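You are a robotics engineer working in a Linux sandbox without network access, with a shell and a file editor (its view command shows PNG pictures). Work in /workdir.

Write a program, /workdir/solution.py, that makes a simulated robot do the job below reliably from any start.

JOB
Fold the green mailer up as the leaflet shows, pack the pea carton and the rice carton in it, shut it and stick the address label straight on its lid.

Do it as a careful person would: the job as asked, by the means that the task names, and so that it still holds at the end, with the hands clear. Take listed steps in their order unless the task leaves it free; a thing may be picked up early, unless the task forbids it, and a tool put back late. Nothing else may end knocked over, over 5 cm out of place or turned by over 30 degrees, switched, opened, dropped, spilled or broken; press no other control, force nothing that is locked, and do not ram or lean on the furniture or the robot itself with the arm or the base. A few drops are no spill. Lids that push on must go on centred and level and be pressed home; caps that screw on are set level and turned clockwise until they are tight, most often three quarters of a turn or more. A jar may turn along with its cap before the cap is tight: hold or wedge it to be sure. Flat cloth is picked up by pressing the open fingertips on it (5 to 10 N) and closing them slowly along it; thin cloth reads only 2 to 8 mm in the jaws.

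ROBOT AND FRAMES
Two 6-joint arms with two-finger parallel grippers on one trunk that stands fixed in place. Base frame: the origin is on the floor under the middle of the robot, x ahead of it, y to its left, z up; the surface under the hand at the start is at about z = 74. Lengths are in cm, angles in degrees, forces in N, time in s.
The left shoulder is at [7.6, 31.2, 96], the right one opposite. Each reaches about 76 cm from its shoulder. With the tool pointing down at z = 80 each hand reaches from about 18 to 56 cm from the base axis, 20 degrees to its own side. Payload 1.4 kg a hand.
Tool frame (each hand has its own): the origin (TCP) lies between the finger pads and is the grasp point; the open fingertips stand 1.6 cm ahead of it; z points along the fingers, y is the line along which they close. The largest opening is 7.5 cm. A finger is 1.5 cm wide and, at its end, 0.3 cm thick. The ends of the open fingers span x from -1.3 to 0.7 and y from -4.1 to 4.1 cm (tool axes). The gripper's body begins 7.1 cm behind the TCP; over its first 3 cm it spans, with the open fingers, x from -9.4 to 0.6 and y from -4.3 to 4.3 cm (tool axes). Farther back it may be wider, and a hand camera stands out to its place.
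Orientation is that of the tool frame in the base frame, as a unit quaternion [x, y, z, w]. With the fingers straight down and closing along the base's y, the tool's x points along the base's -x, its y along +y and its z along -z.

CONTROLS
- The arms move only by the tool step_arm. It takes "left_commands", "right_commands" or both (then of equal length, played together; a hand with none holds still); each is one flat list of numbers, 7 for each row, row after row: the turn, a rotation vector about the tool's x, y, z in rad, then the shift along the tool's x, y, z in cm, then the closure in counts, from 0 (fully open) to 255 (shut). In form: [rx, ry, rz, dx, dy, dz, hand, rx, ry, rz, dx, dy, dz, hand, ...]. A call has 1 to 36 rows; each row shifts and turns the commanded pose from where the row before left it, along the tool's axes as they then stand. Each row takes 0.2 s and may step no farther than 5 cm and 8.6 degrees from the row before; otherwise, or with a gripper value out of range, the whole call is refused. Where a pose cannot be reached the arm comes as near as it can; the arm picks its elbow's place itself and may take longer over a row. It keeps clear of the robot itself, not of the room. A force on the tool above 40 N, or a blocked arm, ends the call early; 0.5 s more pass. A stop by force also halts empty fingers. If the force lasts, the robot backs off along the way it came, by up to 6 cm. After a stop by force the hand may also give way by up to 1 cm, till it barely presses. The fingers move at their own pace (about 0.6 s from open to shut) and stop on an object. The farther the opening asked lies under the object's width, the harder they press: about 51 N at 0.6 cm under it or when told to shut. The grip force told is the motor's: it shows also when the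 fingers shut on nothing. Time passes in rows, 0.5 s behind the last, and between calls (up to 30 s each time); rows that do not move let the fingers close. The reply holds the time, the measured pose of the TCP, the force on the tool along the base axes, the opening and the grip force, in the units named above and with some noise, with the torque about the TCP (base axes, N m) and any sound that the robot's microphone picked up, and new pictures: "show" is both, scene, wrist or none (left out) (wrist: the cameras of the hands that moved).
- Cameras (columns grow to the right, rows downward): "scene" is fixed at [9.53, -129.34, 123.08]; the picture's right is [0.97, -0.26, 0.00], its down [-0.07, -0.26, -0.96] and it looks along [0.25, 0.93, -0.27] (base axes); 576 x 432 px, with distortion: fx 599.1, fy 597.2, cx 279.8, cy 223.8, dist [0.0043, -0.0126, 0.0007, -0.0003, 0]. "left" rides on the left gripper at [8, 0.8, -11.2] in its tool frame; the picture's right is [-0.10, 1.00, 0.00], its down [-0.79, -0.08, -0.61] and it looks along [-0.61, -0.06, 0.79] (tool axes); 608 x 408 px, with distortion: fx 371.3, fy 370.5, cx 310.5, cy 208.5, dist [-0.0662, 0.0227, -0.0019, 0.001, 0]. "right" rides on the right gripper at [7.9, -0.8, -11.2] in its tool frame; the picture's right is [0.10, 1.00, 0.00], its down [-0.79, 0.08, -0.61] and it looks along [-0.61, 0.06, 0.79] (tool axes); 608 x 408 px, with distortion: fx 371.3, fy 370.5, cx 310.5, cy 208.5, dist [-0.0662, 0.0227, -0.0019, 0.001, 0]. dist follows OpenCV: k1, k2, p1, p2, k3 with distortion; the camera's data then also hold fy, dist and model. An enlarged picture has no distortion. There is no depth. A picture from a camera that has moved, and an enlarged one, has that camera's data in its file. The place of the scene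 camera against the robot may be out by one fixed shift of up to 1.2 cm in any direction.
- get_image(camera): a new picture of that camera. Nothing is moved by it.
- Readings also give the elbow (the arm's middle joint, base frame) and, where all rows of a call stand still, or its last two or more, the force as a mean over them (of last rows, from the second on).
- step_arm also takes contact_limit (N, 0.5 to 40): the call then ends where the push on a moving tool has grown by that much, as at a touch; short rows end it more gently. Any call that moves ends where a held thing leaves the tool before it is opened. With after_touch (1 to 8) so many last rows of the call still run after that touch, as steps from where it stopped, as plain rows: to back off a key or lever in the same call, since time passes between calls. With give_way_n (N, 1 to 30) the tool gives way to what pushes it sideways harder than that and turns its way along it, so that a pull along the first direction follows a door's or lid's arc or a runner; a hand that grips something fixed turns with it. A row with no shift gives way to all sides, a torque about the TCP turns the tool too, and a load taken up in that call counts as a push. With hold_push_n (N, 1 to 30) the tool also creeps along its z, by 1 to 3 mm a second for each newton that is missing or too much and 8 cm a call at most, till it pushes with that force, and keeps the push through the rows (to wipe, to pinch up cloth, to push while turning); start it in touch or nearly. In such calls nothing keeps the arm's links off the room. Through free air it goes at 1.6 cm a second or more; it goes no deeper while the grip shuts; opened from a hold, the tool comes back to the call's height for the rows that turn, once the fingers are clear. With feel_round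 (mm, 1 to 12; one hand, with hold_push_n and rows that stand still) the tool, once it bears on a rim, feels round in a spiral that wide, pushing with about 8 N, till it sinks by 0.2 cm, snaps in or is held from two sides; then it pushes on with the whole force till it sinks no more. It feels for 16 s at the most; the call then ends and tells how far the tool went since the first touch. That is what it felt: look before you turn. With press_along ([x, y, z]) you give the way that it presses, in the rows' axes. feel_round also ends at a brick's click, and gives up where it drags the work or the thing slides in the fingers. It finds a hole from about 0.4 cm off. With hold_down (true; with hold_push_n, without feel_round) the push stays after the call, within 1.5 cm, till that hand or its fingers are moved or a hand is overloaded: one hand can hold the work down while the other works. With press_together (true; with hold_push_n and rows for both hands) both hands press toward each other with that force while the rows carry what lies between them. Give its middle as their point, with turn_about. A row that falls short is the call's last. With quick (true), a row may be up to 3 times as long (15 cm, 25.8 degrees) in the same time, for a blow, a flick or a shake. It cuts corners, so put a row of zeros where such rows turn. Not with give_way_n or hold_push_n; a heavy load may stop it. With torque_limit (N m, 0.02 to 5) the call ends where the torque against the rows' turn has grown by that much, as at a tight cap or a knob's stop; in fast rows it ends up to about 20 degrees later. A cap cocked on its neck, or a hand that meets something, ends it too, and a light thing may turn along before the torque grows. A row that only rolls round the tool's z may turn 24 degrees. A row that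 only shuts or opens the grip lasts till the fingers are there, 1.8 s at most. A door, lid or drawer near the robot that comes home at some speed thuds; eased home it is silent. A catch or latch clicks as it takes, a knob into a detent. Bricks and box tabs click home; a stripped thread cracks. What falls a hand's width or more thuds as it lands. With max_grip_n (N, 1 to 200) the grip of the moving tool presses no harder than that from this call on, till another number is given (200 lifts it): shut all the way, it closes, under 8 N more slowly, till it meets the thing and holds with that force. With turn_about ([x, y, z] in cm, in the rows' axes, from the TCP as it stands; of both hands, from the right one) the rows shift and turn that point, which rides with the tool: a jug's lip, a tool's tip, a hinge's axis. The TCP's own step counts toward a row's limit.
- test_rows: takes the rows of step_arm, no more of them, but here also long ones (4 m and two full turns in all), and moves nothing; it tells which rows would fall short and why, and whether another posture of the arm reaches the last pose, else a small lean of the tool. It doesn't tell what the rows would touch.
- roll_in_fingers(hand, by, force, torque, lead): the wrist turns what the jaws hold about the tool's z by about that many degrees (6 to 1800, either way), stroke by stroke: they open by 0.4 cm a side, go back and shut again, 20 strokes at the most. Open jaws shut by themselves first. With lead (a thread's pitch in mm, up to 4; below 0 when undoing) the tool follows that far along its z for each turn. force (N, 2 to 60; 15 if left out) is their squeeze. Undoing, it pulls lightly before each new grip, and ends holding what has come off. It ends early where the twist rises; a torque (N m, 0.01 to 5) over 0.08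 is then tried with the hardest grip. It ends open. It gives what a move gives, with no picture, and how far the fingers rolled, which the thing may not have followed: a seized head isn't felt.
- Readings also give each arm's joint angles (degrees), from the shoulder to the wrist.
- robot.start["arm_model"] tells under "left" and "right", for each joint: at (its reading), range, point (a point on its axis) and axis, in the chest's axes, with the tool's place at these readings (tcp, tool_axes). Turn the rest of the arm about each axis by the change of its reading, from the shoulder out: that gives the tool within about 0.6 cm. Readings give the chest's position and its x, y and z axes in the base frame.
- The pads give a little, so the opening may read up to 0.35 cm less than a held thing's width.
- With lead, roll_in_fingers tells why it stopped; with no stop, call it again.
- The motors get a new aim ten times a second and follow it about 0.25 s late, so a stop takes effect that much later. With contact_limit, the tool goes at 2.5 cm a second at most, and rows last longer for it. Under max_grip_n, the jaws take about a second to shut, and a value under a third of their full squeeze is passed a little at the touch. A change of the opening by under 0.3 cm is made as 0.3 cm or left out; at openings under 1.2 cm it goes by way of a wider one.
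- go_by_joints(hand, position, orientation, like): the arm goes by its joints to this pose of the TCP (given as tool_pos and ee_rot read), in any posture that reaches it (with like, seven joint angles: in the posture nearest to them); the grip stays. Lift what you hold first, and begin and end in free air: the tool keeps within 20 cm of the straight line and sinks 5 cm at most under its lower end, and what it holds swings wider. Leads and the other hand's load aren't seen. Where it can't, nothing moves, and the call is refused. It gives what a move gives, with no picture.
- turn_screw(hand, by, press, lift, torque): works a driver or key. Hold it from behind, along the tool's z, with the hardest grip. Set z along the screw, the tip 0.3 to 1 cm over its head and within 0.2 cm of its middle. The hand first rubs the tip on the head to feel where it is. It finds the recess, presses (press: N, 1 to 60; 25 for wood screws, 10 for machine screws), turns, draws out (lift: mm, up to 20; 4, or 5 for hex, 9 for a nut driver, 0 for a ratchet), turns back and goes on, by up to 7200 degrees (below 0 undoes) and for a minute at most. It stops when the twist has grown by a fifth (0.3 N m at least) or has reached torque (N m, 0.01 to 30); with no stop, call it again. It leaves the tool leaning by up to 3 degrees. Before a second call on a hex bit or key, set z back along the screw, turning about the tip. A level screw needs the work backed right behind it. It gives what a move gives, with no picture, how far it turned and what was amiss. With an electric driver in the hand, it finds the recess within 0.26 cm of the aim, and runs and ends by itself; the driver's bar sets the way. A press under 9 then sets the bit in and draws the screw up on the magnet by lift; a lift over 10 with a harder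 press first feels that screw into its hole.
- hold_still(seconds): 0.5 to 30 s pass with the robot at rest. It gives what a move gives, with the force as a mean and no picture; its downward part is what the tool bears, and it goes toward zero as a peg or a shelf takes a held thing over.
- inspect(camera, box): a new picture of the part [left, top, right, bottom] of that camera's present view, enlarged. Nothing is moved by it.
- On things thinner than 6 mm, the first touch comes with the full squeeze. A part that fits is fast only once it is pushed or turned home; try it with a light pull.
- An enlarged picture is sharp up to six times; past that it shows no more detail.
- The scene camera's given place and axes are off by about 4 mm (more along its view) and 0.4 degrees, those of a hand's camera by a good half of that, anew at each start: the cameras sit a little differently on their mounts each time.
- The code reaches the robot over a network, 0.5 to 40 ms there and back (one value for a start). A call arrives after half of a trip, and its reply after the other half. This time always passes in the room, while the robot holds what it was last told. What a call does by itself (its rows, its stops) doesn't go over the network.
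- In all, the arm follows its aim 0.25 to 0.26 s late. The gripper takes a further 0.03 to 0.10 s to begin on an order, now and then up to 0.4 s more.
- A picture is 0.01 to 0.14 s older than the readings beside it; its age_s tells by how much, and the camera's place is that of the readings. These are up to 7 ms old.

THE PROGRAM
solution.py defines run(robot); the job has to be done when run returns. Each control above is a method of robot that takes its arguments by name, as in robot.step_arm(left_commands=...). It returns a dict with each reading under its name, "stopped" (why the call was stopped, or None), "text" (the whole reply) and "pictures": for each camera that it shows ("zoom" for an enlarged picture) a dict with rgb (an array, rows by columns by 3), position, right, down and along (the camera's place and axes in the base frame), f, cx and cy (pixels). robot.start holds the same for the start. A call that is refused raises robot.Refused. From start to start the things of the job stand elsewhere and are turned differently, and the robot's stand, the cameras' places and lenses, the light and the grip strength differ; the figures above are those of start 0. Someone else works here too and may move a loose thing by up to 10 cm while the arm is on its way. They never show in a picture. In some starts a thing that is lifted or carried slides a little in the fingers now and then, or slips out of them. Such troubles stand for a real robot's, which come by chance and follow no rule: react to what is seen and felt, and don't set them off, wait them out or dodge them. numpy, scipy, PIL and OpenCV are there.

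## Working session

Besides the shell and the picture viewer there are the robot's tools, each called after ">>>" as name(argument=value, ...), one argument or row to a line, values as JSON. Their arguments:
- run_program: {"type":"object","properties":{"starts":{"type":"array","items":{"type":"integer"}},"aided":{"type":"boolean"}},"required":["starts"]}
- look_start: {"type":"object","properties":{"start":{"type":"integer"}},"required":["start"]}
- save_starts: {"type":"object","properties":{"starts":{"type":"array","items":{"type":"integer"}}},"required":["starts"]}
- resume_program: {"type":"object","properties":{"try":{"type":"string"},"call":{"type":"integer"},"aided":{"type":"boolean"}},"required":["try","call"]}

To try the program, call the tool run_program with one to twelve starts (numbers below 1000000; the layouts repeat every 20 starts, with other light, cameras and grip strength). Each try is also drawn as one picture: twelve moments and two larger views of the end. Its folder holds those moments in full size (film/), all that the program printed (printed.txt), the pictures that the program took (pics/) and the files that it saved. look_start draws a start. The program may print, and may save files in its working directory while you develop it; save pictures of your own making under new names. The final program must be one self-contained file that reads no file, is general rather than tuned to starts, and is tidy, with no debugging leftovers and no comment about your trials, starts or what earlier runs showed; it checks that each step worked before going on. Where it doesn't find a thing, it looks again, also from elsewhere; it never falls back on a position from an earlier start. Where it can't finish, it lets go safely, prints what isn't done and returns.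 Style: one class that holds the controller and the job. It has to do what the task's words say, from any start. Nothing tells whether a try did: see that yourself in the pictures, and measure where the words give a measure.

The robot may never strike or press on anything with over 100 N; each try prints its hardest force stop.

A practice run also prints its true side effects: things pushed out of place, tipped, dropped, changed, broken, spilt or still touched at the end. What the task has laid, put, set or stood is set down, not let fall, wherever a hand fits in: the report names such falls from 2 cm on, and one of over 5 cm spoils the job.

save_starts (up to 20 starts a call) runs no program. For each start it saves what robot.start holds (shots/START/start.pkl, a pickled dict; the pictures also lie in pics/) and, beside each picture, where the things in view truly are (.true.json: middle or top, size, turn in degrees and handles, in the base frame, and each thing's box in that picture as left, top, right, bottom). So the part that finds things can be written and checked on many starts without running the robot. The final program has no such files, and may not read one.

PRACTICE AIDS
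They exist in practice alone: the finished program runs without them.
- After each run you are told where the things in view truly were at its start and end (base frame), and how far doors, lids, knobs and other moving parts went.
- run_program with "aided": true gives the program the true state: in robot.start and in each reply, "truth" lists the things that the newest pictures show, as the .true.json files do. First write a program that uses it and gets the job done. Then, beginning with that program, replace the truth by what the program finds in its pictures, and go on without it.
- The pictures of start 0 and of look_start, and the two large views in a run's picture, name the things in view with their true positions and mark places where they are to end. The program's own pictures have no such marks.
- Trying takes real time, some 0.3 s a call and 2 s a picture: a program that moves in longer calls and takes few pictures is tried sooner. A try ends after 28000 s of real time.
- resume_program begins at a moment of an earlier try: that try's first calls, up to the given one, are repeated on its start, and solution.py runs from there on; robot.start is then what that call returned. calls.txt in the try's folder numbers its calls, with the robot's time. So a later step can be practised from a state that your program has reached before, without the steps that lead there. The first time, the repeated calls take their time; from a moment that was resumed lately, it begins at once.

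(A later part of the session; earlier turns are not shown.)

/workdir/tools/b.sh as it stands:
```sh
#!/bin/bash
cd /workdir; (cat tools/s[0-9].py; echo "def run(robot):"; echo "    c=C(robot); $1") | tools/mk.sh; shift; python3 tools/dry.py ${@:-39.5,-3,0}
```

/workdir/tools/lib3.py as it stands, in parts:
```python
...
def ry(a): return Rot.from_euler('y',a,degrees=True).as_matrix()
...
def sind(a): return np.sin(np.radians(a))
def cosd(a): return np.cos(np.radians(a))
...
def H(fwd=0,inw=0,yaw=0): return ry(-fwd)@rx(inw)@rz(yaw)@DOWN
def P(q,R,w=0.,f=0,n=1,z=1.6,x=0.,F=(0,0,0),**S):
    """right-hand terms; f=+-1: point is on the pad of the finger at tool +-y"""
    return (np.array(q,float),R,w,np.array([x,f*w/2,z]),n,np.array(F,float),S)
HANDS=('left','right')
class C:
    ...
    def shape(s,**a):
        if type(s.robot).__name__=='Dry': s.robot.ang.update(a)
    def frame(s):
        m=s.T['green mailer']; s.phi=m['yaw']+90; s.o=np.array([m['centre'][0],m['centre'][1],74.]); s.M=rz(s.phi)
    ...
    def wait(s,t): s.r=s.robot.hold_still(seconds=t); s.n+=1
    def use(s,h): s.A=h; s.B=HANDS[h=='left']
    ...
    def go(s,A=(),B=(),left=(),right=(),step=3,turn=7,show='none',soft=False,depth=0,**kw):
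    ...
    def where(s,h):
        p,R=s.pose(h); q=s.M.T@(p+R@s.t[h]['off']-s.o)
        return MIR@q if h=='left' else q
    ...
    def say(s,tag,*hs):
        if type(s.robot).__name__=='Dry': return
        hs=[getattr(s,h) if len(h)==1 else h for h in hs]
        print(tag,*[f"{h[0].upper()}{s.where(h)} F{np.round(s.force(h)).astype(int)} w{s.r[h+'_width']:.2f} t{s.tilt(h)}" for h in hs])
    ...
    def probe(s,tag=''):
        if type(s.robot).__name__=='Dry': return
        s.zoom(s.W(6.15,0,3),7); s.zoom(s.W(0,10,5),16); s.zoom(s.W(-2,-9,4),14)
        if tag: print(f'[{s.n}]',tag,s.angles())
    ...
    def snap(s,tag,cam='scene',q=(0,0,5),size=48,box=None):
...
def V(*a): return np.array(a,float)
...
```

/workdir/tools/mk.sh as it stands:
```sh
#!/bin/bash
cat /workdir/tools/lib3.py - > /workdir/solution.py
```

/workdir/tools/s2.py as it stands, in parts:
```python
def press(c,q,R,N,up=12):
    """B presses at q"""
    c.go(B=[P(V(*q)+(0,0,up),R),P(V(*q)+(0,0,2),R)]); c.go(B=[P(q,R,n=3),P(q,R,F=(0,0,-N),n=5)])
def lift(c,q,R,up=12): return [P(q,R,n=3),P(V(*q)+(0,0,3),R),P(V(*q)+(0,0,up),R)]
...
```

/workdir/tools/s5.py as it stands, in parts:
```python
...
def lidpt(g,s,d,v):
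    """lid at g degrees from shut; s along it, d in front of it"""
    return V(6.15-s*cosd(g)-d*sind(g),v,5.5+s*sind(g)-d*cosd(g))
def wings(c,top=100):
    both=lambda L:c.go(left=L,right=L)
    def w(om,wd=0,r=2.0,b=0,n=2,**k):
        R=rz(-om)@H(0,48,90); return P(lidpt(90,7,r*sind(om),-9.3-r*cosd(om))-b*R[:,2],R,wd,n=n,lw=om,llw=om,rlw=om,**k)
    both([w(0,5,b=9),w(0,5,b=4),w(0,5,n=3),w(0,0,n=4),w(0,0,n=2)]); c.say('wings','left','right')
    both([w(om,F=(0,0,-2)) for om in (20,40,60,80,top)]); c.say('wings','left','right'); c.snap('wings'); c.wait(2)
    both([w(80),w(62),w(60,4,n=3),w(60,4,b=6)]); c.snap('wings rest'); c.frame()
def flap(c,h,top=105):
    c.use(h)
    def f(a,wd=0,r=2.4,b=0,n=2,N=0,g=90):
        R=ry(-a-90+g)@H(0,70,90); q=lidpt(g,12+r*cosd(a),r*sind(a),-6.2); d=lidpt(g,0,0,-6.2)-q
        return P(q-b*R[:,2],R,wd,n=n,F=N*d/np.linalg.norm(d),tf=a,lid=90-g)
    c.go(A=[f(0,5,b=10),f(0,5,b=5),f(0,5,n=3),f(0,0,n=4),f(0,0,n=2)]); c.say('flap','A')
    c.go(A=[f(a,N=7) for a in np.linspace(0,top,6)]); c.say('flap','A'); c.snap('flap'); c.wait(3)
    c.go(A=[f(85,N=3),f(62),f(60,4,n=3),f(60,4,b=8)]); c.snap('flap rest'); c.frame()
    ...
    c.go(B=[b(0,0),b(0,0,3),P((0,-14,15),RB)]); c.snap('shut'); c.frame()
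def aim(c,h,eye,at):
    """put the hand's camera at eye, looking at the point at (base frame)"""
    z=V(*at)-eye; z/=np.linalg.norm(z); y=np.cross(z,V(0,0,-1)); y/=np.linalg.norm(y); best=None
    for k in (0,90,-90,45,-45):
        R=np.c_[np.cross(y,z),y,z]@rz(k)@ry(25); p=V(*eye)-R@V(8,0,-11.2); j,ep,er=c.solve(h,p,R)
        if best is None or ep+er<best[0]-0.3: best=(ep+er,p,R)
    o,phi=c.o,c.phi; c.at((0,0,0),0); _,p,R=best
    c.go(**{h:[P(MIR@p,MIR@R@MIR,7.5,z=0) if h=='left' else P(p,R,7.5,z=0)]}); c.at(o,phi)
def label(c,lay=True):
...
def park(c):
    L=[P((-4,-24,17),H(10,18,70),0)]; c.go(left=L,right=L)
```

```bash
cd /workdir; python3 - <<'E'
s=open('tools/s5.py').read()
i=s.index("def flap("); j=s.index('def aim(')
s=s[:i]+'''def follow(c,steps,f,gain=2.5,tol=0.35,tries=2,cap=20):
    """steps: hand -> (point, R, push direction, extra force, options)"""
    for st in steps:
        for _ in range(tries):
            c.go(**{h:[P(q,R,n=3,F=f[h]*V(*e)+F,**k)] for h,(q,R,e,F,k) in st.items()}); err={h:(q-c.where(h))@V(*e) for h,(q,R,e,F,k) in st.items()}
            for h in st: f[h]=float(np.clip(f[h]+np.clip(gain*err[h],-2,3),0,cap))
            if max(err.values())<tol: break
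        if type(c.robot).__name__!='Dry': print('  ',*[f'{h[0]} f{f[h]:.0f} e{err[h]:.1f}' for h in st],end=';')
def flap(c,h,top=88):
    c.use(h)
    def f(a,wd=0,r=2.4,b=0,n=2,N=0,out=0):
        R=ry(-a)@H(0,62,90); q=lidpt(90,12+r*cosd(a),r*sind(a),-6.2-out); d=lidpt(90,0,0,-6.2)-lidpt(90,12+r*cosd(a),r*sind(a),-6.2)
        return P(q-b*R[:,2],R,wd,n=n,F=N*d/np.linalg.norm(d),tf=a)
    c.go(A=[f(0,5,out=10),f(0,5,out=4),f(0,5,n=3),f(0,0,n=4),f(0,0,n=2)]); c.say('flap','A')
    c.go(A=[f(a,N=6) for a in np.linspace(0,top,6)]); c.say('flap','A'); c.snap('flap'); c.wait(3)
    c.go(A=[f(70,N=3),f(52),f(50,4,n=3),f(50,4,out=8)]); c.snap('flap rest'); c.frame()
def carry(c,low=30,top=106):
    both=lambda L:c.go(left=L,right=L); R=H(5,55,90); r=2.8
    at=lambda g,om,out=0:lidpt(g,8.3,r*sind(om),-9.45-r*cosd(om)-out)
    st=lambda g,om,F:{h:(at(g,om),R,(0,1,0),F,dict(x=-0.7,lid=90-g,llw=om,rlw=om)) for h in HANDS}
    both([P(at(90,50,7),R,x=-0.7),P(at(90,50,1.5),R,x=-0.7),P(at(90,55),R,x=-0.7,n=2),P(at(90,75),R,x=-0.7,n=2,F=(0,2.5,0),llw=75,rlw=75)]); f={h:5 for h in HANDS}
    follow(c,[st(90,92,V(0,0,-1)),st(88,top,V(0,0,-2))],f,2,tries=3); c.say('squeezed','left','right'); c.snap('squeezed')
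    follow(c,[st(g,top,V(-1,0,-3)) for g in (78,66)],f,2,tries=1); c.say('66','left','right'); c.snap('66')
    follow(c,[st(g,top,V(-0.5,0,-3)) for g in (54,42,low)],f,2,tries=1); c.say('carried','left','right'); c.snap('carried')
    both([P(at(low,90),R,x=-0.7,n=3,F=(0,2,-2),llw=89,rlw=89),P(at(low,90,2)+(0,0,0.7),R,x=-0.7,n=3),P(at(low,90,7)+(0,0,5),R,x=-0.7)]); c.snap('let go'); c.frame()
def tuck(c,h,top=110):
    c.use(h); RB=H(8,30,90); RA=H(38,18,90); r=2.7
    qb=lambda g,up=0:lidpt(g,8.5,-0.15-up,-4); qa=lambda g,a,up=0:lidpt(g,12+r*cosd(a)+(0.4+up)*sind(a),r*sind(a)-(0.4+up)*cosd(a),-3)
    b=lambda g:(qb(g),RB,(-sind(g),0,-cosd(g)),V(0,0,0),dict(lid=90-g))
    a=lambda g,t:(np.maximum(qa(g,t),(-99,-99,6.1)),RA,(sind(t-g+20*(t<85)),0,-cosd(t-g+20*(t<85))),V(0,0,0),dict(tf=t))
    c.go(B=[P((3,-14,18),RB),P(qb(60,2),RB),P(qb(45,1),RB)],A=[P((-12,-14,14),RA),P((-13,-5,12),RA)]); f={c.A:1,c.B:3}
    follow(c,[{c.B:b(g)} for g in (38,31)],f,3,tries=3); c.say('low','B'); c.snap('low')
    c.go(A=[P(qa(31,48,2),RA),P(qa(31,50),RA,n=2)])
    follow(c,[{c.B:b(g),c.A:a(g,t)} for g,t in ((31,66),(30,82),(29,97),(27,top))],f,tries=3); c.say('pushed','A','B'); c.snap('pushed')
    follow(c,[{c.B:b(g),c.A:a(g,t)} for g,t in ((22,top),(17,top-2),(12,top-6))],f,tries=3,cap=22); c.say('in','A','B'); c.snap('in')
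    c.go(A=[P((-6.3,-3,6.3),RA,n=3),P((-9,-3,7),RA),P((-11,-12,12),RA)]); f[c.B]=min(f[c.B],14)
    follow(c,[{c.B:b(g)} for g in (6,0,-4)],f,cap=18); c.say('home','B'); c.snap('home')
    c.go(B=[P(qb(0),RB,n=3),P(qb(0,3),RB),P((0,-14,15),RB)]); c.snap('shut'); c.frame()
'''+s[j:]
open('tools/s5.py','w').write(s)
E
cat > /tmp/body.txt <<'E'
c.shape(bw=90,fw=90,fe=90,be=90,row=90,rwt=90,riw=90,low=90,lwt=90,liw=90); park(c)
    flap(c,'left'); park(c); wings(c); carry(c); tuck(c,'right'); park(c); label(c); print(c.most)
E
tools/b.sh "$(cat /tmp/body.txt)" 41.2,-2.4,-2
```

```text
== 41.2,-2.4,-2
-- flap -- flap rest   call 7/15: L:tf -0.0 finger r15; R:tf -0.0 finger r15; arms 2.6 m5-m5 r14
-- wings   call 8/11: L:tf -0.4 finger r9; R:tf -0.4 finger r9
-- wings rest -- squeezed -- 66 -- carried -- let go -- low   call 24/3: touch 1.3 body-body r3
  call 25/3: touch 0.8 body-body r3
-- pushed   call 26/3: touch 0.8 body-body r3
  call 27/3: touch 0.9 body-body r2
  call 28/3: touch 0.7 body-body r3
-- in   call 29/8: touch 1.0 body-body r2
-- home -- shut label grip 60 24 -90
-- under -- pinch -- peel -- off -- off {'name': 'address label', 'centre': [37, -44, 82.4], 'yaw': -67}
-- over -- z13 -- z10 -- z7    short right 0.1cm 4deg
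-- free -- label [ -2.7 -41.7   8.4] {'name': 'address label', 'centre': [37, -44, 82.4], 'yaw': -67}
[ 6.7 11.7]
t 106
```

```bash
cd /workdir; sed -i 's/RB=H(8,30,90); RA=H(38,18,90); r=2.7/RB=H(6,35,90); RA=H(40,24,90); r=2.7/' tools/s5.py
cat > /tmp/body.txt <<'E'
c.shape(bw=90,fw=90,fe=90,be=90,row=90,rwt=90,riw=90,low=90,lwt=90,liw=90); park(c)
    wings(c); park(c); flap(c,'left'); carry(c); tuck(c,'right'); park(c); label(c); print(c.most)
E
tools/b.sh "$(cat /tmp/body.txt)" 41.2,-2.4,-2
```

```text
== 41.2,-2.4,-2
  call 3/15: arms 2.6 m5-m5 r14
-- wings -- wings rest -- flap -- flap rest -- squeezed -- 66 -- carried -- let go -- low -- pushed -- in -- home -- shut label grip 60 24 -90
-- under -- pinch -- peel -- off -- off {'name': 'address label', 'centre': [37, -44, 82.4], 'yaw': -67}
-- over -- z13 -- z10 -- z7    short right 0.1cm 4deg
-- free -- label [ -2.7 -41.7   8.4] {'name': 'address label', 'centre': [37, -44, 82.4], 'yaw': -67}
[ 6.7 11.7]
t 105
```

>>> resume_program(
  try="056_start0",
  call=237,
  aided=true,
)

```text
start 0: the program crashed; ended at 542 s after 55 calls; force stops 0; side effects: none; picture: runs/057_start0/film.png
truly, at the start (base frame, cm): green mailer middle [42.0, -0.3, 74.1], turned -75.0 degrees; pea carton middle [38.1, 30.7, 76.3], turned -78.0 degrees; green mailer inside top [42.4, -0.2, 74.3], turned -75.0 degrees; rice carton middle [49.0, 32.3, 76.3], turned -85.0 degrees; address label middle [36.8, -44.4, 82.4], turned -67.0 degrees; green mailer right front ear middle [36.9, -14.8, 74.1], turned to -0.0 degrees (shut 90.0, open 0.0); green mailer front wall middle [33.5, -2.6, 74.1], turned to 0.0 degrees (shut 90.0, open 0.0); green mailer right outer wall middle [45.4, -12.8, 74.1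], turned to 0.0 degrees (shut 90.0, open 0.0); green mailer right wall top middle [46.2, -15.7, 74.1], turned to 0.0 degrees (shut 90.0, open 0.0); green mailer right inner wall middle [46.9, -18.5, 74.1], turned to 0.0 degrees (shut 90.0, open 0.0); green mailer left front ear middle [30.3, 9.7, 74.1], turned to -0.0 degrees (shut 90.0, open 0.0); green mailer right back ear middle [53.7, -10.3, 74.1], turned to 0.0 degrees (shut 90.0, open 0.0); green mailer back wall middle [50.5, 2.0, 74.1], turned to -0.0 degrees (shut 90.0, open 0.0); green mailer left outer wall middle [38.6, 12.3, 74.1], turned to 0.0 degrees (shut 90.0, open 0.0); parcel goods board middle [43.6, 31.5, 75.9], turned -81.0 degrees; green mailer left wall top middle [37.8, 15.2, 74.1], turned to 0.0 degrees (shut 90.0, open 0.0)
truly, at the end (base frame, cm): green mailer middle [32.7, -4.6, 74.1], turned -94.0 degrees; pea carton middle [33.4, -8.5, 75.7], turned -3.0 degrees; green mailer inside top [33.1, -4.7, 74.3], turned -94.0 degrees; rice carton middle [33.3, -0.4, 75.7], turned -4.0 degrees; address label middle [36.8, -44.4, 82.4], turned -67.0 degrees; green mailer right lid wing middle [36.0, -15.3, 85.5], turned to 50.7 degrees (shut 90.0, open 0.0); green mailer left lid wing middle [37.3, 5.4, 85.5], turned to 54.5 degrees (shut 90.0, open 0.0); green mailer right wall top middle [32.0, -14.6, 79.5], turned to 84.7 degrees (shut 90.0, open 0.0); green mailer left wall top middle [33.4, 5.4, 79.5], turned to 82.5 degrees (shut 90.0, open 0.0); green mailer right outer wall middle [32.0, -15.0, 76.8], turned to 89.5 degrees (shut 90.0, open 0.0); green mailer right inner wall middle [32.0, -14.3, 76.9], turned to 94.5 degrees (shut 90.0, open 0.0); green mailer right front ear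 middle [28.6, -14.4, 76.6], turned to 89.5 degrees (shut 90.0, open 0.0); green mailer left outer wall middle [33.4, 5.7, 76.8], turned to 89.5 degrees (shut 90.0, open 0.0); green mailer left front ear middle [30.0, 5.6, 76.6], turned to 89.5 degrees (shut 90.0, open 0.0); green mailer right back ear middle [35.4, -14.9, 76.6], turned to 89.5 degrees (shut 90.0, open 0.0); green mailer left inner wall middle [33.3, 5.0, 76.9], turned to 96.7 degrees (shut 90.0, open 0.0)
truly, parts that move: green mailer right front ear turns from 90 (shut) to 0 (open) degrees: -0 at the start, -0 to 93.6 on the way, 89.5 at the end; green mailer front wall turns from 90 (shut) to 0 (open) degrees: 0 at the start, 0 to 92.2 on the way, 90.5 at the end; green mailer right outer wall turns from 90 (shut) to 0 (open) degrees: 0 at the start, 0 to 90.5 on the way, 89.5 at the end; green mailer right wall top turns from 90 (shut) to 0 (open) degrees: 0 at the start, 0 to 98.8 on the way, 84.7 at the end; green mailer right inner wall turns from 90 (shut) to 0 (open) degrees: 0 at the start, 0 to 110.6 on the way, 94.5 at the end; green mailer left front ear turns from 90 (shut) to 0 (open) degrees: -0 at the start, -0 to 90.5 on the way, 89.5 at the end; green mailer right back ear turns from 90 (shut) to 0 (open) degrees: 0 at the start, 0 to 90.6 on the way, 89.5 at the end; green mailer back wall turns from 90 (shut) to 0 (open) degrees: -0 at the start, -0 to 92.2 on the way, 91.2 at the end
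w=90 rwt=84 tf=46 | 31.1 0.7 5.0 
   l f1 e-1.8;   l f0 e-0.6;low L[-1.7 -5.2  9.6] F[2 1 0] w0.00 t[ 3 34]
[36] low bw=91 fw=91 lbe=90 lfe=90 liw=97 llw=54 low=90 lwt=82 l=4 rbe=90 rfe=90 riw=95 rlw=52 row=90 rwt=85 tf=46 | 32.7 -4.6 -4.0 
   l f0 e-0.1 r f1 e-0.0;   l f0 e0.1 r f1 e-0.0;   l f1 e0.1 r f1 e-0.1;   l f0 e-0.0 r f0 e-0.1;pushed R[-5.2 -3.2  8.3] F[-1  0  3] w0.00 t[40 23] L[-1.4 -4.9  9.5] F[ 1 -1  1] w0.00 t[ 4 35]
[42] pushed bw=91 fw=91 lbe=90 lfe=90 liw=97 llw=54 low=90 lwt=82 l=4 rbe=90 rfe=90 riw=94 rlw=52 row=90 rwt=85 tf=46 | 32.7 -4.6 -4.0 
   l f0 e-0.3 r f0 e-0.1;   !! ["right hand out of reach, approached as far as the arm can: row 3 (row 3: the arm would meet the robot's body; short by 0"]
   l f0 e-0.0 r f0 e0.0;   l f0 e-0.1 r f0 e-0.1;in R[-5.8 -3.2  6.5] F[2 0 1] w0.00 t[39 24] L[-2.1 -5.   7.4] F[ 1 -1  2] w0.00 t[ 4 35]
[46] in bw=91 fw=91 lbe=90 lfe=90 liw=97 llw=54 low=90 lwt=82 l=4 rbe=90 rfe=90 riw=94 rlw=52 row=90 rwt=85 tf=46 | 32.7 -4.6 -4.0 
   !! ["right hand out of reach, approached as far as the arm can: row 4 (row 4: the arm would meet the robot's body; short by 2"]
   l f0 e0.1;   l f0 e0.1;   l f3 e0.6;home L[-2.4 -4.9  5.6] F[-4 -4 13] w0.00 t[ 4 35]
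[52] home bw=91 fw=90 lbe=90 lfe=90 liw=97 llw=54 low=90 lwt=82 l=4 rbe=90 rfe=90 riw=94 rlw=52 row=90 rwt=85 tf=46 | 32.7 -4.6 -4.0 
[54] shut bw=91 fw=90 lbe=90 lfe=90 liw=97 llw=54 low=90 lwt=82 l=4 rbe=90 rfe=90 riw=94 rlw=52 row=90 rwt=85 tf=46 | 32.7 -4.6 -4.0 
Traceback (most recent call last):
  File "solution.py", line 445, in run
    wings(c); park(c); flap(c,'left'); carry(c); tuck(c,'right'); park(c); label(c); print(c.most)
                                                                           ~~~~~^^^
  File "solution.py", line 428, in label
    fw,inw,yaw=next((f,i,y) for f in (60,52,45,37,30,22) for i,y in ((0,90),(0,-90),(12,-90),(-10,90),(24,-90),(32,-90)) if fits(c.W(-6,0,0),c.M@H(f,i,y)) and fits(c.W(-2,0,4),c.M@H(f,i,y)) and fits(box[0]+V(-2.7,-2,6),rz(box[1])@H(40,i,y)))
               ~~~~^^^^^^^^^^^^^^^^^^^^^^^^^^^^^^^^^^^^^^^^^^^^^^^^^^^^^^^^^^^^^^^^^^^^^^^^^^^^^^^^^^^^^^^^^^^^^^^^^^^^^^^^^^^^^^^^^^^^^^^^^^^^^^^^^^^^^^^^^^^^^^^^^^^^^^^^^^^^^^^^^^^^^^^^^^^^^^^^^^^^^^^^^^^^^^^^^^^^^^^^^^^^^^^^^^^^^^^^^^^^^^
StopIteration
```

```bash
cd /workdir; head -22 runs/057_start0/printed.txt | cut -c1-260
```

```text
wings L[  6.5 -11.5  12.3] F[-1 -1  1] w0.22 t[ 1 48] R[  5.9 -11.3  12.2] F[1 0 3] w0.22 t[ 0 48]
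wings L[ 3.5 -9.1 11.7] F[-3 -4  1] w0.20 t[45 -5] R[ 3.8 -9.5 11.7] F[-4 -4  2] w0.20 t[47 -9]
[7] wings lbe=90 lfe=90 liw=97 llw=100 low=90 lwt=82 rbe=90 rfe=90 riw=95 rlw=96 row=90 rwt=84 | 40.8 -1.8 -3.0 
[10] wings rest lbe=90 lfe=90 liw=97 llw=54 low=90 lwt=82 rbe=90 rfe=90 riw=95 rlw=52 row=90 rwt=84 | 40.9 -1.9 -4.0 
flap L[ 5.9 -6.1 19.8] F[1 1 0] w0.20 t[-5 62]
flap L[ 3.5 -6.3 16.8] F[-2 -2 12] w0.20 t[84 65]
[14] flap bw=90 fw=91 lbe=90 lfe=90 liw=97 llw=54 low=90 lwt=82 l=3 rbe=90 rfe=90 riw=95 rlw=52 row=90 rwt=84 tf=83 | 40.4 -1.5 -8.0 
[17] flap rest bw=90 fw=91 lbe=90 lfe=90 liw=97 llw=54 low=90 lwt=82 rbe=90 rfe=90 riw=95 rlw=52 row=90 rwt=84 tf=46 | 40.4 -1.7 -7.0 
   l f4 e-0.3 r f4 e-0.3;   l f7 e0.4 r f6 e0.2;squeezed L[ 3.  -9.1 12.9] F[ 5 -7  0] w0.00 t[ 1 54] R[ 3.3 -8.9 13.4] F[ 0 -7  2] w0.00 t[ 6 54]
[23] squeezed bw=90 fw=91 lbe=90 lfe=90 liw=97 llw=55 low=90 lwt=82 l=5 rbe=90 rfe=90 riw=95 rlw=52 row=90 rwt=84 tf=46 | 38.0 -1.2 -6.0 
   l f5 e-1.7 r f4 e-0.9;   l f3 e-1.3 r f3 e-0.7;66 L[-1.1 -7.3 11.6] F[ 4 -1 -1] w0.00 t[-5 57] R[-0.7 -7.9 11.7] F[ 3 -1  1] w0.00 t[ 2 56]
[26] 66 bw=91 fw=91 lbe=90 lfe=90 liw=97 llw=54 low=90 lwt=82 l=6 rbe=90 rfe=90 riw=95 rlw=52 row=90 rwt=84 tf=46 | 33.6 0.1 -2.0 
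   l f2 e-0.4 r f2 e-0.2;   l f2 e-0.1 r f2 e0.1;   l f2 e0.1 r f2 e0.1;carried L[-3.3 -8.8  6.5] F[ 3 -1  1] w0.00 t[-1 55] R[-3.2 -8.8  6.6] F[ 0 -1  2] w0.00 t[ 3 54]
[30] carried bw=91 fw=91 lbe=90 lfe=90 liw=97 llw=54 low=90 lwt=82 l=10 rbe=90 rfe=90 riw=95 rlw=58 row=90 rwt=84 tf=46 | 31.3 0.6 5.0 
[32] let go bw=91 fw=91 lbe=90 lfe=90 liw=97 llw=54 low=90 lwt=82 l=10 rbe=90 rfe=90 riw=95 rlw=52 row=90 rwt=84 tf=46 | 31.1 0.7 5.0 
   l f1 e-1.8;   l f0 e-0.6;low L[-1.7 -5.2  9.6] F[2 1 0] w0.00 t[ 3 34]
[36] low bw=91 fw=91 lbe=90 lfe=90 liw=97 llw=54 low=90 lwt=82 l=4 rbe=90 rfe=90 riw=95 rlw=52 row=90 rwt=85 tf=46 | 32.7 -4.6 -4.0 
   l f0 e-0.1 r f1 e-0.0;   l f0 e0.1 r f1 e-0.0;   l f1 e0.1 r f1 e-0.1;   l f0 e-0.0 r f0 e-0.1;pushed R[-5.2 -3.2  8.3] F[-1  0  3] w0.00 t[40 23] L[-1.4 -4.9  9.5] F[ 1 -1  1] w0.00 t[ 4 35]
[42] pushed bw=91 fw=91 lbe=90 lfe=90 liw=97 llw=54 low=90 lwt=82 l=4 rbe=90 rfe=90 riw=94 rlw=52 row=90 rwt=85 tf=46 | 32.7 -4.6 -4.0 
   l f0 e-0.3 r f0 e-0.1;   !! ["right hand out of reach, approached as far as the arm can: row 3 (row 3: the arm would meet the robot's body; short by 0"]
   l f0 e-0.0 r f0 e0.0;   l f0 e-0.1 r f0 e-0.1;in R[-5.8 -3.2  6.5] F[2 0 1] w0.00 t[39 24] L[-2.1 -5.   7.4] F[ 1 -1  2] w0.00 t[ 4 35]
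[46] in bw=91 fw=91 lbe=90 lfe=90 liw=97 llw=54 low=90 lwt=82 l=4 rbe=90 rfe=90 riw=94 rlw=52 row=90 rwt=85 tf=46 | 32.7 -4.6 -4.0 
```

View /workdir/runs/057_start0/sheet0.png

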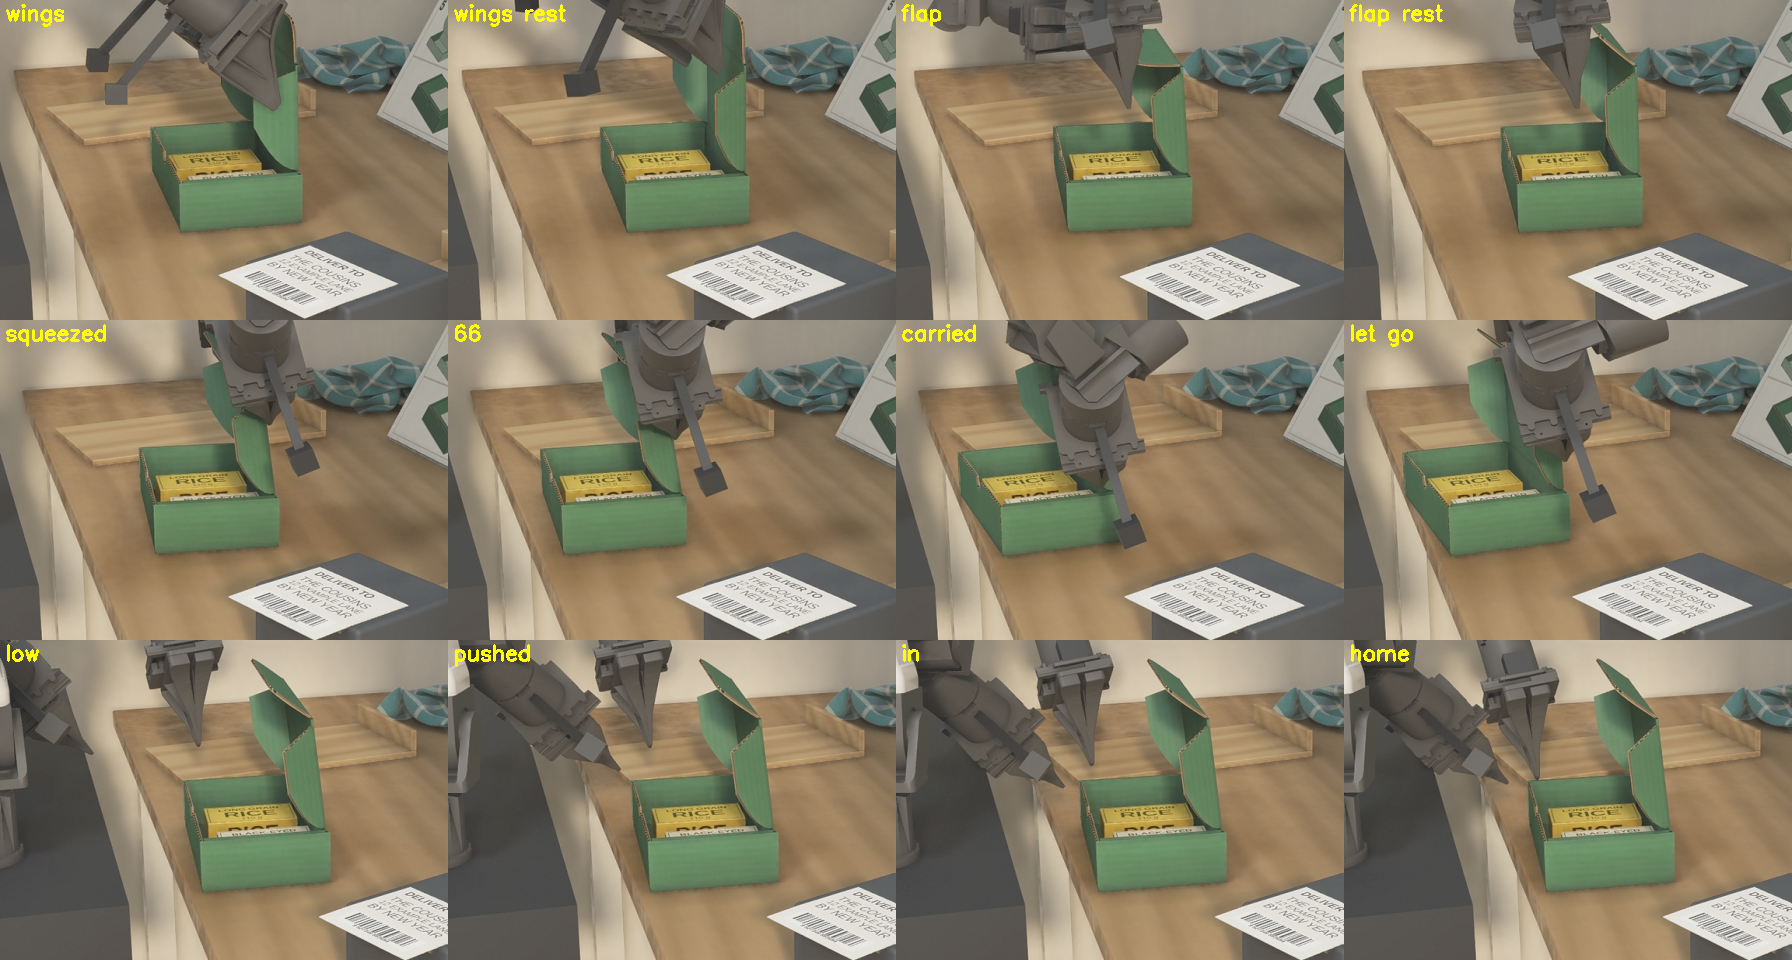

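```bash
cd /workdir
python3 - <<'E'
s=open('tools/s5.py').read()
i=s.index("def flap("); j=s.index('def aim(')
s=s[:i]+'''CQ=V(-2,-3.2,3.1); RC=H(18,24,80)
def holdc(c,A=()):
    c.go(A=A,B=[P(CQ+(-3,-12,13),RC),P(CQ+(-1,-3,10),RC)]); press(c,CQ,RC,16,5)
def flap(c,top=120,back=36):
    def f(a,wd=0,r=2.4,n=2,N=0,out=0,g=90,T=0):
        R=ry(-a-90+g)@H(0,62,90); q=lidpt(g,12+r*cosd(a),r*sind(a),-6.2-out)
        return P(q,R,wd,n=n,F=N*V(cosd(g),0,-sind(g))+T*V(sind(g),0,cosd(g)),tf=a,lid=90-g)
    c.go(A=[f(0,5,out=10),f(0,5,out=4),f(0,5,n=3),f(0,0,n=4),f(0,0,n=2)]); c.say('flap','A')
    c.go(A=[f(k*top,N=2,g=90+k*back,T=5*min(1,0.3+2*k)) for k in np.linspace(0.15,1,6)]); c.say('flap','A'); c.snap('flap'); c.wait(3)
    c.go(A=[f(100,g=112,T=1.5),f(82,g=98),f(72,g=87,T=-1,n=3),f(68,g=89),f(68,3,n=3),f(68,3,out=8)]); c.snap('flap rest'); c.frame()
def wingtip(c,om,inw,g=90,out=0,gap=1.3,N=0,F=(0,0,0),n=2,r=3.2,w=None):
    d=r*sind(om)-0.15*cosd(om); Q=ry(g-90)
    return P(lidpt(g,7.2,d,-9.3-r*cosd(om)-0.15*sind(om)-out),Q@H(0,inw,90),w or d+0.15+gap,1,n=n,F=V(0,N*sind(om),0)+F,**{c.A[0]+'lw':om,'lid':90-g})
def squeeze(c,inw,top):
    w=lambda om,**k:wingtip(c,om,inw,**k)
    c.go(A=[w(48,out=8),w(48,out=1.5),w(55),w(75,N=3,n=3),w(95,N=5.5,n=3),w(115,N=6,gap=0.7,n=3),w(135,N=6,gap=0.2,n=3),w(150,N=6,gap=0,n=3),w(top,N=6,gap=-0.05,n=3)]); c.say('squeezed','A'); c.snap('squeezed'); c.probe('squeezed')
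def unsqueeze(c,inw,g=90):
    w=lambda om,**k:wingtip(c,om,inw,g,**k)
    c.go(A=[w(140,N=3,gap=0.2,n=3),w(115,N=2,gap=0.6,n=3),w(92,gap=0.8,n=3),w(90,out=2.5,gap=0.8),w(90,out=8,gap=0.8)])
def carry(c,inw,top,low=38):
    w=lambda g,N,T,n=3:wingtip(c,top,inw,g,gap=-0.05,F=V(0,0,-N)-T*V(sind(g),0,cosd(g)),n=n)
    c.go(A=[w(90,6,0)]); c.go(B=lift(c,CQ,RC,8)+[P(CQ+(0,-16,14),RC)])
    c.go(A=[w(g,N,T) for g,N,T in ((82,8,2),(72,8,3),(61,6,2),(50,4,2),(low,3,2))]); c.say('carried','A'); c.snap('carried')
RB=H(6,35,90); RA=H(40,24,90)
def qb(g,up=0): return lidpt(g,8,-0.15-up,-4)
def tuck(c,inw,low=38,top=110):
    r=2.8; qa=lambda g,a,up=0:lidpt(g,12+r*cosd(a)+(0.4+up)*sind(a),r*sind(a)-(0.4+up)*cosd(a),-3)
    b=lambda g:(qb(g),RB,(-sind(g),0,-cosd(g)),V(0,0,0),dict(lid=90-g))
    a=lambda g,t:(np.maximum(qa(g,t),(-99,-99,6.1)),RA,(sind(t-g+20*(t<85)),0,-cosd(t-g+20*(t<85))),V(0,0,0),dict(tf=t))
    c.go(B=[P(qb(low,6)+(0,-8,1),RB),P(qb(low,3),RB),P(qb(low),RB,n=3,F=(-1,0,-2))]); unsqueeze(c,inw,low); c.snap('let go')
    c.go(A=[P((-10,-16,14),H(35,45,90)),P((-13,-5,12),RA)]); f={c.A:1,c.B:3}
    follow(c,[{c.B:b(g)} for g in (33,)],f,3,tries=3); c.say('low','B'); c.probe('low')
    c.go(A=[P(qa(33,64,2),RA),P(qa(33,66),RA,n=2)])
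    follow(c,[{c.B:b(g),c.A:a(g,t)} for g,t in ((32,82),(30,97),(28,top))],f,tries=3); c.say('pushed','A','B'); c.snap('pushed')
    follow(c,[{c.B:b(g),c.A:a(g,t)} for g,t in ((22,top),(17,top-2),(11,top-6))],f,tries=3,cap=22); c.say('in','A','B'); c.snap('in')
    c.go(A=[P((-6.3,-3,6.3),RA,n=3),P((-9,-3,7),RA),P((-11,-12,12),RA)]); f[c.B]=min(f[c.B],14)
    follow(c,[{c.B:b(g)} for g in (5,0,-4)],f,cap=18); c.say('home','B'); c.snap('home')
    c.go(B=[P(qb(0),RB,n=3),P(qb(0,3),RB),P((0,-14,15),RB)]); c.snap('shut'); c.frame()
def shut(c):
    wings(c); park(c); c.use('right'); holdc(c); squeeze(c,60,163); c.wait(1.5); unsqueeze(c,60); c.go(B=lift(c,CQ,RC,8)); park(c); c.probe('right wing'); c.frame()
    c.use('left'); holdc(c); flap(c); squeeze(c,75,156); carry(c,75,156); tuck(c,75); park(c)
'''+s[j:]
s=s.replace("fw,inw,yaw=next((f,i,y)","if abs(box[1])>12: return\n    fw,inw,yaw=next((f,i,y)")
open('tools/s5.py','w').write(s)
E
cat > /tmp/body.txt <<'E'
c.shape(bw=90,fw=90,fe=90,be=90,row=90,rwt=90,riw=90,low=90,lwt=90,liw=90); park(c)
    shut(c); label(c); print(c.most)
E
tools/b.sh "$(cat /tmp/body.txt)" 41.2,-2.4,-2
```

```text
== 41.2,-2.4,-2
  call 3/15: arms 2.6 m5-m5 r14
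-- wings -- wings rest   call 9/30: R:tf -0.0 finger r30
-- squeezed   call 10/13: R:tf 0.1 finger r2
  call 17/17: L:llw -0.4 finger r17
-- flap -- flap rest -- squeezed -- carried   call 24/13: left speed -23.5 j4 r12
-- let go -- pushed -- in -- home -- shut label grip 60 24 -90
-- under -- pinch -- peel -- off -- off {'name': 'address label', 'centre': [37, -44, 82.4], 'yaw': -67}
-- over -- z13 -- z10 -- z7    short right 0.1cm 4deg
-- free -- label [ -2.7 -41.7   8.4] {'name': 'address label', 'centre': [37, -44, 82.4], 'yaw': -67}
[10.1 17.8]
t 135
```

```bash
cd /workdir; for p in "3.0 52" "3.2 48" "2.8 45"; do set -- $p; sed -i -E "s/def f\(a,wd=0,r=[0-9.]+,n=2,N=0,out=0,g=90,T=0\)/def f(a,wd=0,r=$1,n=2,N=0,out=0,g=90,T=0)/; s/R=ry\(-a-90\+g\)@H\(0,[0-9]+,90\); q=lidpt\(g,12/R=ry(-a-90+g)@H(0,$2,90); q=lidpt(g,12/" tools/s5.py; echo $p; tools/b.sh "c.shape(bw=90,fw=90,fe=90,be=90,row=90,rwt=90,riw=90,low=90,lwt=90,liw=90,llw=55,rlw=92); park(c); c.use('left'); holdc(c); flap(c)" 41.2,-2.4,-2 38.5,4,0 38.5,-12,0 43,4,0; done
```

```text
3.0 52
== 41.2,-2.4,-2
-- flap -- flap rest t 22
== 38.5,4,0
-- flap -- flap rest t 22
== 38.5,-12,0
-- flap -- flap rest t 22
== 43,4,0
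-- flap -- flap rest t 22
3.2 48
== 41.2,-2.4,-2
-- flap -- flap rest t 22
== 38.5,4,0
-- flap -- flap rest t 22
== 38.5,-12,0
-- flap -- flap rest t 22
== 43,4,0
-- flap -- flap rest t 22
2.8 45
== 41.2,-2.4,-2
-- flap -- flap rest t 22
== 38.5,4,0
-- flap -- flap rest t 22
== 38.5,-12,0
-- flap -- flap rest t 22
== 43,4,0
-- flap -- flap rest t 22
```

```bash
cd /workdir; sed -i -E "s/def f\(a,wd=0,r=[0-9.]+,n=2/def f(a,wd=0,r=2.8,n=2/; s/R=ry\(-a-90\+g\)@H\(0,[0-9]+,90\); q=lidpt\(g,12/R=ry(-a-90+g)@H(0,50,90); q=lidpt(g,12/; s/w\(90,out=2.5,gap=0.8\),w\(90,out=8,gap=0.8\)/w(90,out=2.5,gap=0.8),wingtip(c,90,55,g,out=7,gap=0.8,n=4)/" tools/s5.py; tools/b.sh "$(cat /tmp/body.txt)" 41.2,-2.4,-2
```

```text
== 41.2,-2.4,-2
  call 3/15: arms 2.6 m5-m5 r14
-- wings -- wings rest   call 9/30: R:tf -0.0 finger r30
-- squeezed   call 10/15: R:tf 0.1 finger r2
-- flap -- flap rest   call 19/34: left speed -18.2 j4 r10
-- squeezed -- carried -- let go -- pushed -- in -- home -- shut label grip 60 24 -90
-- under -- pinch -- peel -- off -- off {'name': 'address label', 'centre': [37, -44, 82.4], 'yaw': -67}
-- over -- z13 -- z10 -- z7    short right 0.1cm 4deg
-- free -- label [ -2.7 -41.7   8.4] {'name': 'address label', 'centre': [37, -44, 82.4], 'yaw': -67}
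[10.1 17.8]
t 135
```

>>> resume_program(
  try="056_start0",
  call=237,
  aided=true,
)

```text
start 0: the program crashed; ended at 577 s after 74 calls; force stops 0; side effects: parcel lid is still touched; parcel left dust is still touched; picture: runs/058_start0/film.png
truly, at the start (base frame, cm): green mailer middle [42.0, -0.3, 74.1], turned -75.0 degrees; pea carton middle [38.1, 30.7, 76.3], turned -78.0 degrees; green mailer inside top [42.4, -0.2, 74.3], turned -75.0 degrees; rice carton middle [49.0, 32.3, 76.3], turned -85.0 degrees; address label middle [36.8, -44.4, 82.4], turned -67.0 degrees; green mailer right front ear middle [36.9, -14.8, 74.1], turned to -0.0 degrees (shut 90.0, open 0.0); green mailer front wall middle [33.5, -2.6, 74.1], turned to 0.0 degrees (shut 90.0, open 0.0); green mailer right outer wall middle [45.4, -12.8, 74.1], turned to 0.0 degrees (shut 90.0, open 0.0); green mailer right wall top middle [46.2, -15.7, 74.1], turned to 0.0 degrees (shut 90.0, open 0.0); green mailer right inner wall middle [46.9, -18.5, 74.1], turned to 0.0 degrees (shut 90.0, open 0.0); green mailer left front ear middle [30.3, 9.7, 74.1], turned to -0.0 degrees (shut 90.0, open 0.0); green mailer right back ear middle [53.7, -10.3, 74.1], turned to 0.0 degrees (shut 90.0, open 0.0); green mailer back wall middle [50.5, 2.0, 74.1], turned to -0.0 degrees (shut 90.0, open 0.0); green mailer left outer wall middle [38.6, 12.3, 74.1], turned to 0.0 degrees (shut 90.0, open 0.0); parcel goods board middle [43.6, 31.5, 75.9], turned -81.0 degrees; green mailer left wall top middle [37.8, 15.2, 74.1], turned to 0.0 degrees (shut 90.0, open 0.0)
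truly, at the end (base frame, cm): green mailer middle [24.3, 26.4, 77.3], turned -82.0 degrees; pea carton middle [26.1, 19.7, 76.9], turned 6.0 degrees; green mailer inside top [24.7, 26.4, 77.5], turned -82.0 degrees; rice carton middle [25.0, 24.7, 78.4], turned 6.0 degrees; address label middle [36.8, -44.4, 82.4], turned -67.0 degrees; green mailer left lid wing middle [27.2, 31.7, 91.3], turned to 101.4 degrees (shut 90.0, open 0.0); green mailer left wall top middle [22.8, 34.2, 85.4], turned to 82.5 degrees (shut 90.0, open 0.0); green mailer lid middle [30.2, 23.6, 88.5], turned to -1.0 degrees (shut 90.0, open 0.0); green mailer tuck flap middle [28.1, 21.3, 95.1], turned to 63.4 degrees (shut 90.0, open 0.0); green mailer left inner wall middle [22.9, 34.7, 82.8], turned to 96.7 degrees (shut 90.0, open 0.0); green mailer left outer wall middle [22.8, 35.4, 82.9], turned to 89.5 degrees (shut 90.0, open 0.0); green mailer left front ear middle [19.5, 34.7, 82.4], turned to 89.5 degrees (shut 90.0, open 0.0); green mailer back wall middle [30.3, 26.2, 80.3], turned to 89.1 degrees (shut 90.0, open 0.0); green mailer front wall middle [18.1, 24.9, 79.3], turned to 90.4 degrees (shut 90.0, open 0.0); green mailer right lid wing middle [29.4, 14.8, 85.9], turned to 95.0 degrees (shut 90.0, open 0.0); green mailer right wall top middle [25.3, 15.3, 79.4], turned to 84.4 degrees (shut 90.0, open 0.0)
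truly, parts that move: green mailer right front ear turns from 90 (shut) to 0 (open) degrees: -0 at the start, -0 to -0 on the way, -0 at the end; green mailer front wall turns from 90 (shut) to 0 (open) degrees: 0 at the start, 0 to 90.6 on the way, 90.4 at the end; green mailer right outer wall turns from 90 (shut) to 0 (open) degrees: 0 at the start, 0 to 89.5 on the way, 89.5 at the end; green mailer right wall top turns from 90 (shut) to 0 (open) degrees: 0 at the start, 0 to 84.5 on the way, 84.4 at the end; green mailer right inner wall turns from 90 (shut) to 0 (open) degrees: 0 at the start, 0 to 96 on the way, 94.8 at the end; green mailer left front ear turns from 90 (shut) to 0 (open) degrees: -0 at the start, -0 to 89.5 on the way, 89.5 at the end; green mailer right back ear turns from 90 (shut) to 0 (open) degrees: 0 at the start, 0 to 89.5 on the way, 89.5 at the end; green mailer back wall turns from 90 (shut) to 0 (open) degrees: -0 at the start, -0 to 91.5 on the way, 89.1 at the end
 l=-3 rbe=90 riw=95 rlw=95 row=90 rwt=84 tf=64 | 41.3 -2.1 -7.0 
[40] squeezed bw=91 fw=90 lbe=90 lfe=90 liw=97 llw=101 low=90 lwt=82 l=-3 rbe=90 riw=95 rlw=95 row=90 rwt=84 tf=64
carried L[-1.1 -7.1  7.6] F[ 2 -2  5] w4.40 t[41 76]
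[44] carried bw=92 fw=90 lbe=90 lfe=90 liw=97 llw=101 low=90 lwt=82 l=46 rbe=90 riw=95 rlw=95 row=90 rwt=84 tf=64 | 40.4 -1.9 -6.0 
[47] let go bw=92 fw=90 lbe=90 lfe=90 liw=97 llw=96 low=90 lwt=82 l=46 rbe=90 riw=95 rlw=95 row=90 rwt=84 tf=64 | 40.6 6.7 -2.0 2
   r f1 e-2.3;low R[-2.4 -4.8  8.5] F[ 0 -1  0] w0.00 t[ 2 33]
[52] low bw=92 fw=90 lbe=90 lfe=90 liw=97 llw=98 low=90 lwt=82 l=45 rbe=90 riw=95 rlw=95 row=90 rwt=84 tf=64
   r f1 e-0.2 l f0 e-0.2;   r f1 e0.1 l f0 e-0.2;   r f2 e0.3 l f0 e-0.7;pushed L[-4.3 -2.8 10.3] F[-5 -4  3] w4.40 t[44 27] R[-0.1 -4.3  9.3] F[ 1 -2  0] w0.00 t[ 8 34]
[57] pushed bw=91 fw=90 lbe=90 lfe=90 liw=97 llw=98 low=90 lwt=82 l=43 rbe=90 riw=96 rlw=95 row=90 rwt=84 tf=64 | 37.1 -4.9 7.0 8
   r f6 e0.4 l f0 e-1.0;   r f8 e0.3 l f0 e-1.4;   r f14 e0.7 l f0 e-1.5;in L[-4.5 -3.1  8. ] F[ 1 -3  2] w4.45 t[45 26] R[-0.4 -4.1  7.6] F[ 6 -2 16] w0.00 t[ 9 35]
[66] in bw=92 fw=90 lbe=90 lfe=90 liw=97 llw=96 low=90 lwt=82 l=44 rbe=90 riw=96 rlw=95 row=90 rwt=84 tf=64 | 37.1 -5.7 6.0 1
   r f12 e-4.7;   r f10 e-4.1;   r f8 e-3.2;home R[-4.7 -7.   1.7] F[-3 -1  1] w0.00 t[ 0 28]
[71] home bw=91 fw=90 lbe=90 lfe=90 liw=97 llw=102 low=90 lwt=82 l=37 rbe=90 riw=95 rlw=95 row=90 rwt=84 tf=64 | 28.3 4.8 -6.0 9
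[73] shut bw=91 fw=90 lbe=90 lfe=90 liw=97 llw=102 low=90 lwt=82 l=37 rbe=90 riw=95 rlw=95 row=90 rwt=84 tf=64 | 28.3 4.8 -6.0 9
Traceback (most recent call last):
  File "solution.py", line 457, in run
    shut(c); label(c); print(c.most)
             ~~~~~^^^
  File "solution.py", line 440, in label
    fw,inw,yaw=next((f,i,y) for f in (60,52,45,37,30,22) for i,y in ((0,90),(0,-90),(12,-90),(-10,90),(24,-90),(32,-90)) if fits(c.W(-6,0,0),c.M@H(f,i,y)) and fits(c.W(-2,0,4),c.M@H(f,i,y)) and fits(box[0]+V(-2.7,-2,6),rz(box[1])@H(40,i,y)))
               ~~~~^^^^^^^^^^^^^^^^^^^^^^^^^^^^^^^^^^^^^^^^^^^^^^^^^^^^^^^^^^^^^^^^^^^^^^^^^^^^^^^^^^^^^^^^^^^^^^^^^^^^^^^^^^^^^^^^^^^^^^^^^^^^^^^^^^^^^^^^^^^^^^^^^^^^^^^^^^^^^^^^^^^^^^^^^^^^^^^^^^^^^^^^^^^^^^^^^^^^^^^^^^^^^^^^^^^^^^^^^^^^^^
StopIteration
```

```bash
cd /workdir; head -22 runs/058_start0/printed.txt | cut -c1-260
```

```text
wings L[  6.5 -11.5  12.3] F[ 0 -1  1] w0.22 t[ 1 48] R[  5.9 -11.2  12.3] F[0 0 2] w0.22 t[-1 48]
wings L[ 3.6 -9.  11.7] F[-2 -2  1] w0.20 t[45 -5] R[ 3.9 -9.5 11.8] F[-4 -4  2] w0.20 t[47 -9]
[7] wings lbe=90 lfe=90 liw=97 llw=100 low=90 lwt=82 riw=95 rlw=96 row=90 rwt=84 | 40.9 -1.8 -4.0 
[10] wings rest lbe=90 lfe=90 liw=97 llw=55 low=90 lwt=82 riw=95 rlw=52 row=90 rwt=84 | 40.9 -1.9 -4.0 
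squeezed R[ 5.4 -5.9 13.1] F[ 3 -3  2] w0.95 t[ 1 61]
[16] squeezed bw=90 fw=91 lbe=90 lfe=90 liw=97 llw=55 low=90 lwt=82 riw=95 rlw=171 row=90 rwt=84 | 40.9 -1.9 -4.0 
[19] squeezed bw=90 fw=91 lbe=90 lfe=90 liw=97 llw=55 low=90 lwt=82 riw=95 rlw=171 row=90 rwt=84
[26] right wing bw=90 fw=91 lbe=90 lfe=90 liw=97 llw=54 low=90 lwt=82 riw=95 rlw=95 row=90 rwt=84
flap L[ 6.2 -6.3 20.3] F[-4 -1  1] w0.20 t[-3 50]
flap L[10.9 -6.4 15.2] F[-5 -1  6] w0.20 t[83 51]
[32] flap bw=85 fw=91 lbe=90 lfe=90 liw=97 llw=54 low=90 lwt=82 l=-26 rbe=90 riw=95 rlw=95 row=90 rwt=84 tf=115 | 40.9 -1.9 -4.0 
[35] flap rest bw=91 fw=90 lbe=90 lfe=90 liw=97 llw=54 low=90 lwt=82 rbe=90 riw=95 rlw=95 row=90 rwt=84 tf=115 | 40.9 -1.9 -4.0 
squeezed L[ 4.5 -6.7 12.7] F[-4 -1  0] w4.42 t[-9 75]
[37] squeezed bw=91 fw=90 lbe=90 lfe=90 liw=97 llw=101 low=90 lwt=82 l=-3 rbe=90 riw=95 rlw=95 row=90 rwt=84 tf=64 | 41.3 -2.1 -7.0 
[40] squeezed bw=91 fw=90 lbe=90 lfe=90 liw=97 llw=101 low=90 lwt=82 l=-3 rbe=90 riw=95 rlw=95 row=90 rwt=84 tf=64
carried L[-1.1 -7.1  7.6] F[ 2 -2  5] w4.40 t[41 76]
[44] carried bw=92 fw=90 lbe=90 lfe=90 liw=97 llw=101 low=90 lwt=82 l=46 rbe=90 riw=95 rlw=95 row=90 rwt=84 tf=64 | 40.4 -1.9 -6.0 
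[47] let go bw=92 fw=90 lbe=90 lfe=90 liw=97 llw=96 low=90 lwt=82 l=46 rbe=90 riw=95 rlw=95 row=90 rwt=84 tf=64 | 40.6 6.7 -2.0 2
   r f1 e-2.3;low R[-2.4 -4.8  8.5] F[ 0 -1  0] w0.00 t[ 2 33]
[52] low bw=92 fw=90 lbe=90 lfe=90 liw=97 llw=98 low=90 lwt=82 l=45 rbe=90 riw=95 rlw=95 row=90 rwt=84 tf=64
   r f1 e-0.2 l f0 e-0.2;   r f1 e0.1 l f0 e-0.2;   r f2 e0.3 l f0 e-0.7;pushed L[-4.3 -2.8 10.3] F[-5 -4  3] w4.40 t[44 27] R[-0.1 -4.3  9.3] F[ 1 -2  0] w0.00 t[ 8 34]
[57] pushed bw=91 fw=90 lbe=90 lfe=90 liw=97 llw=98 low=90 lwt=82 l=43 rbe=90 riw=96 rlw=95 row=90 rwt=84 tf=64 | 37.1 -4.9 7.0 8
```

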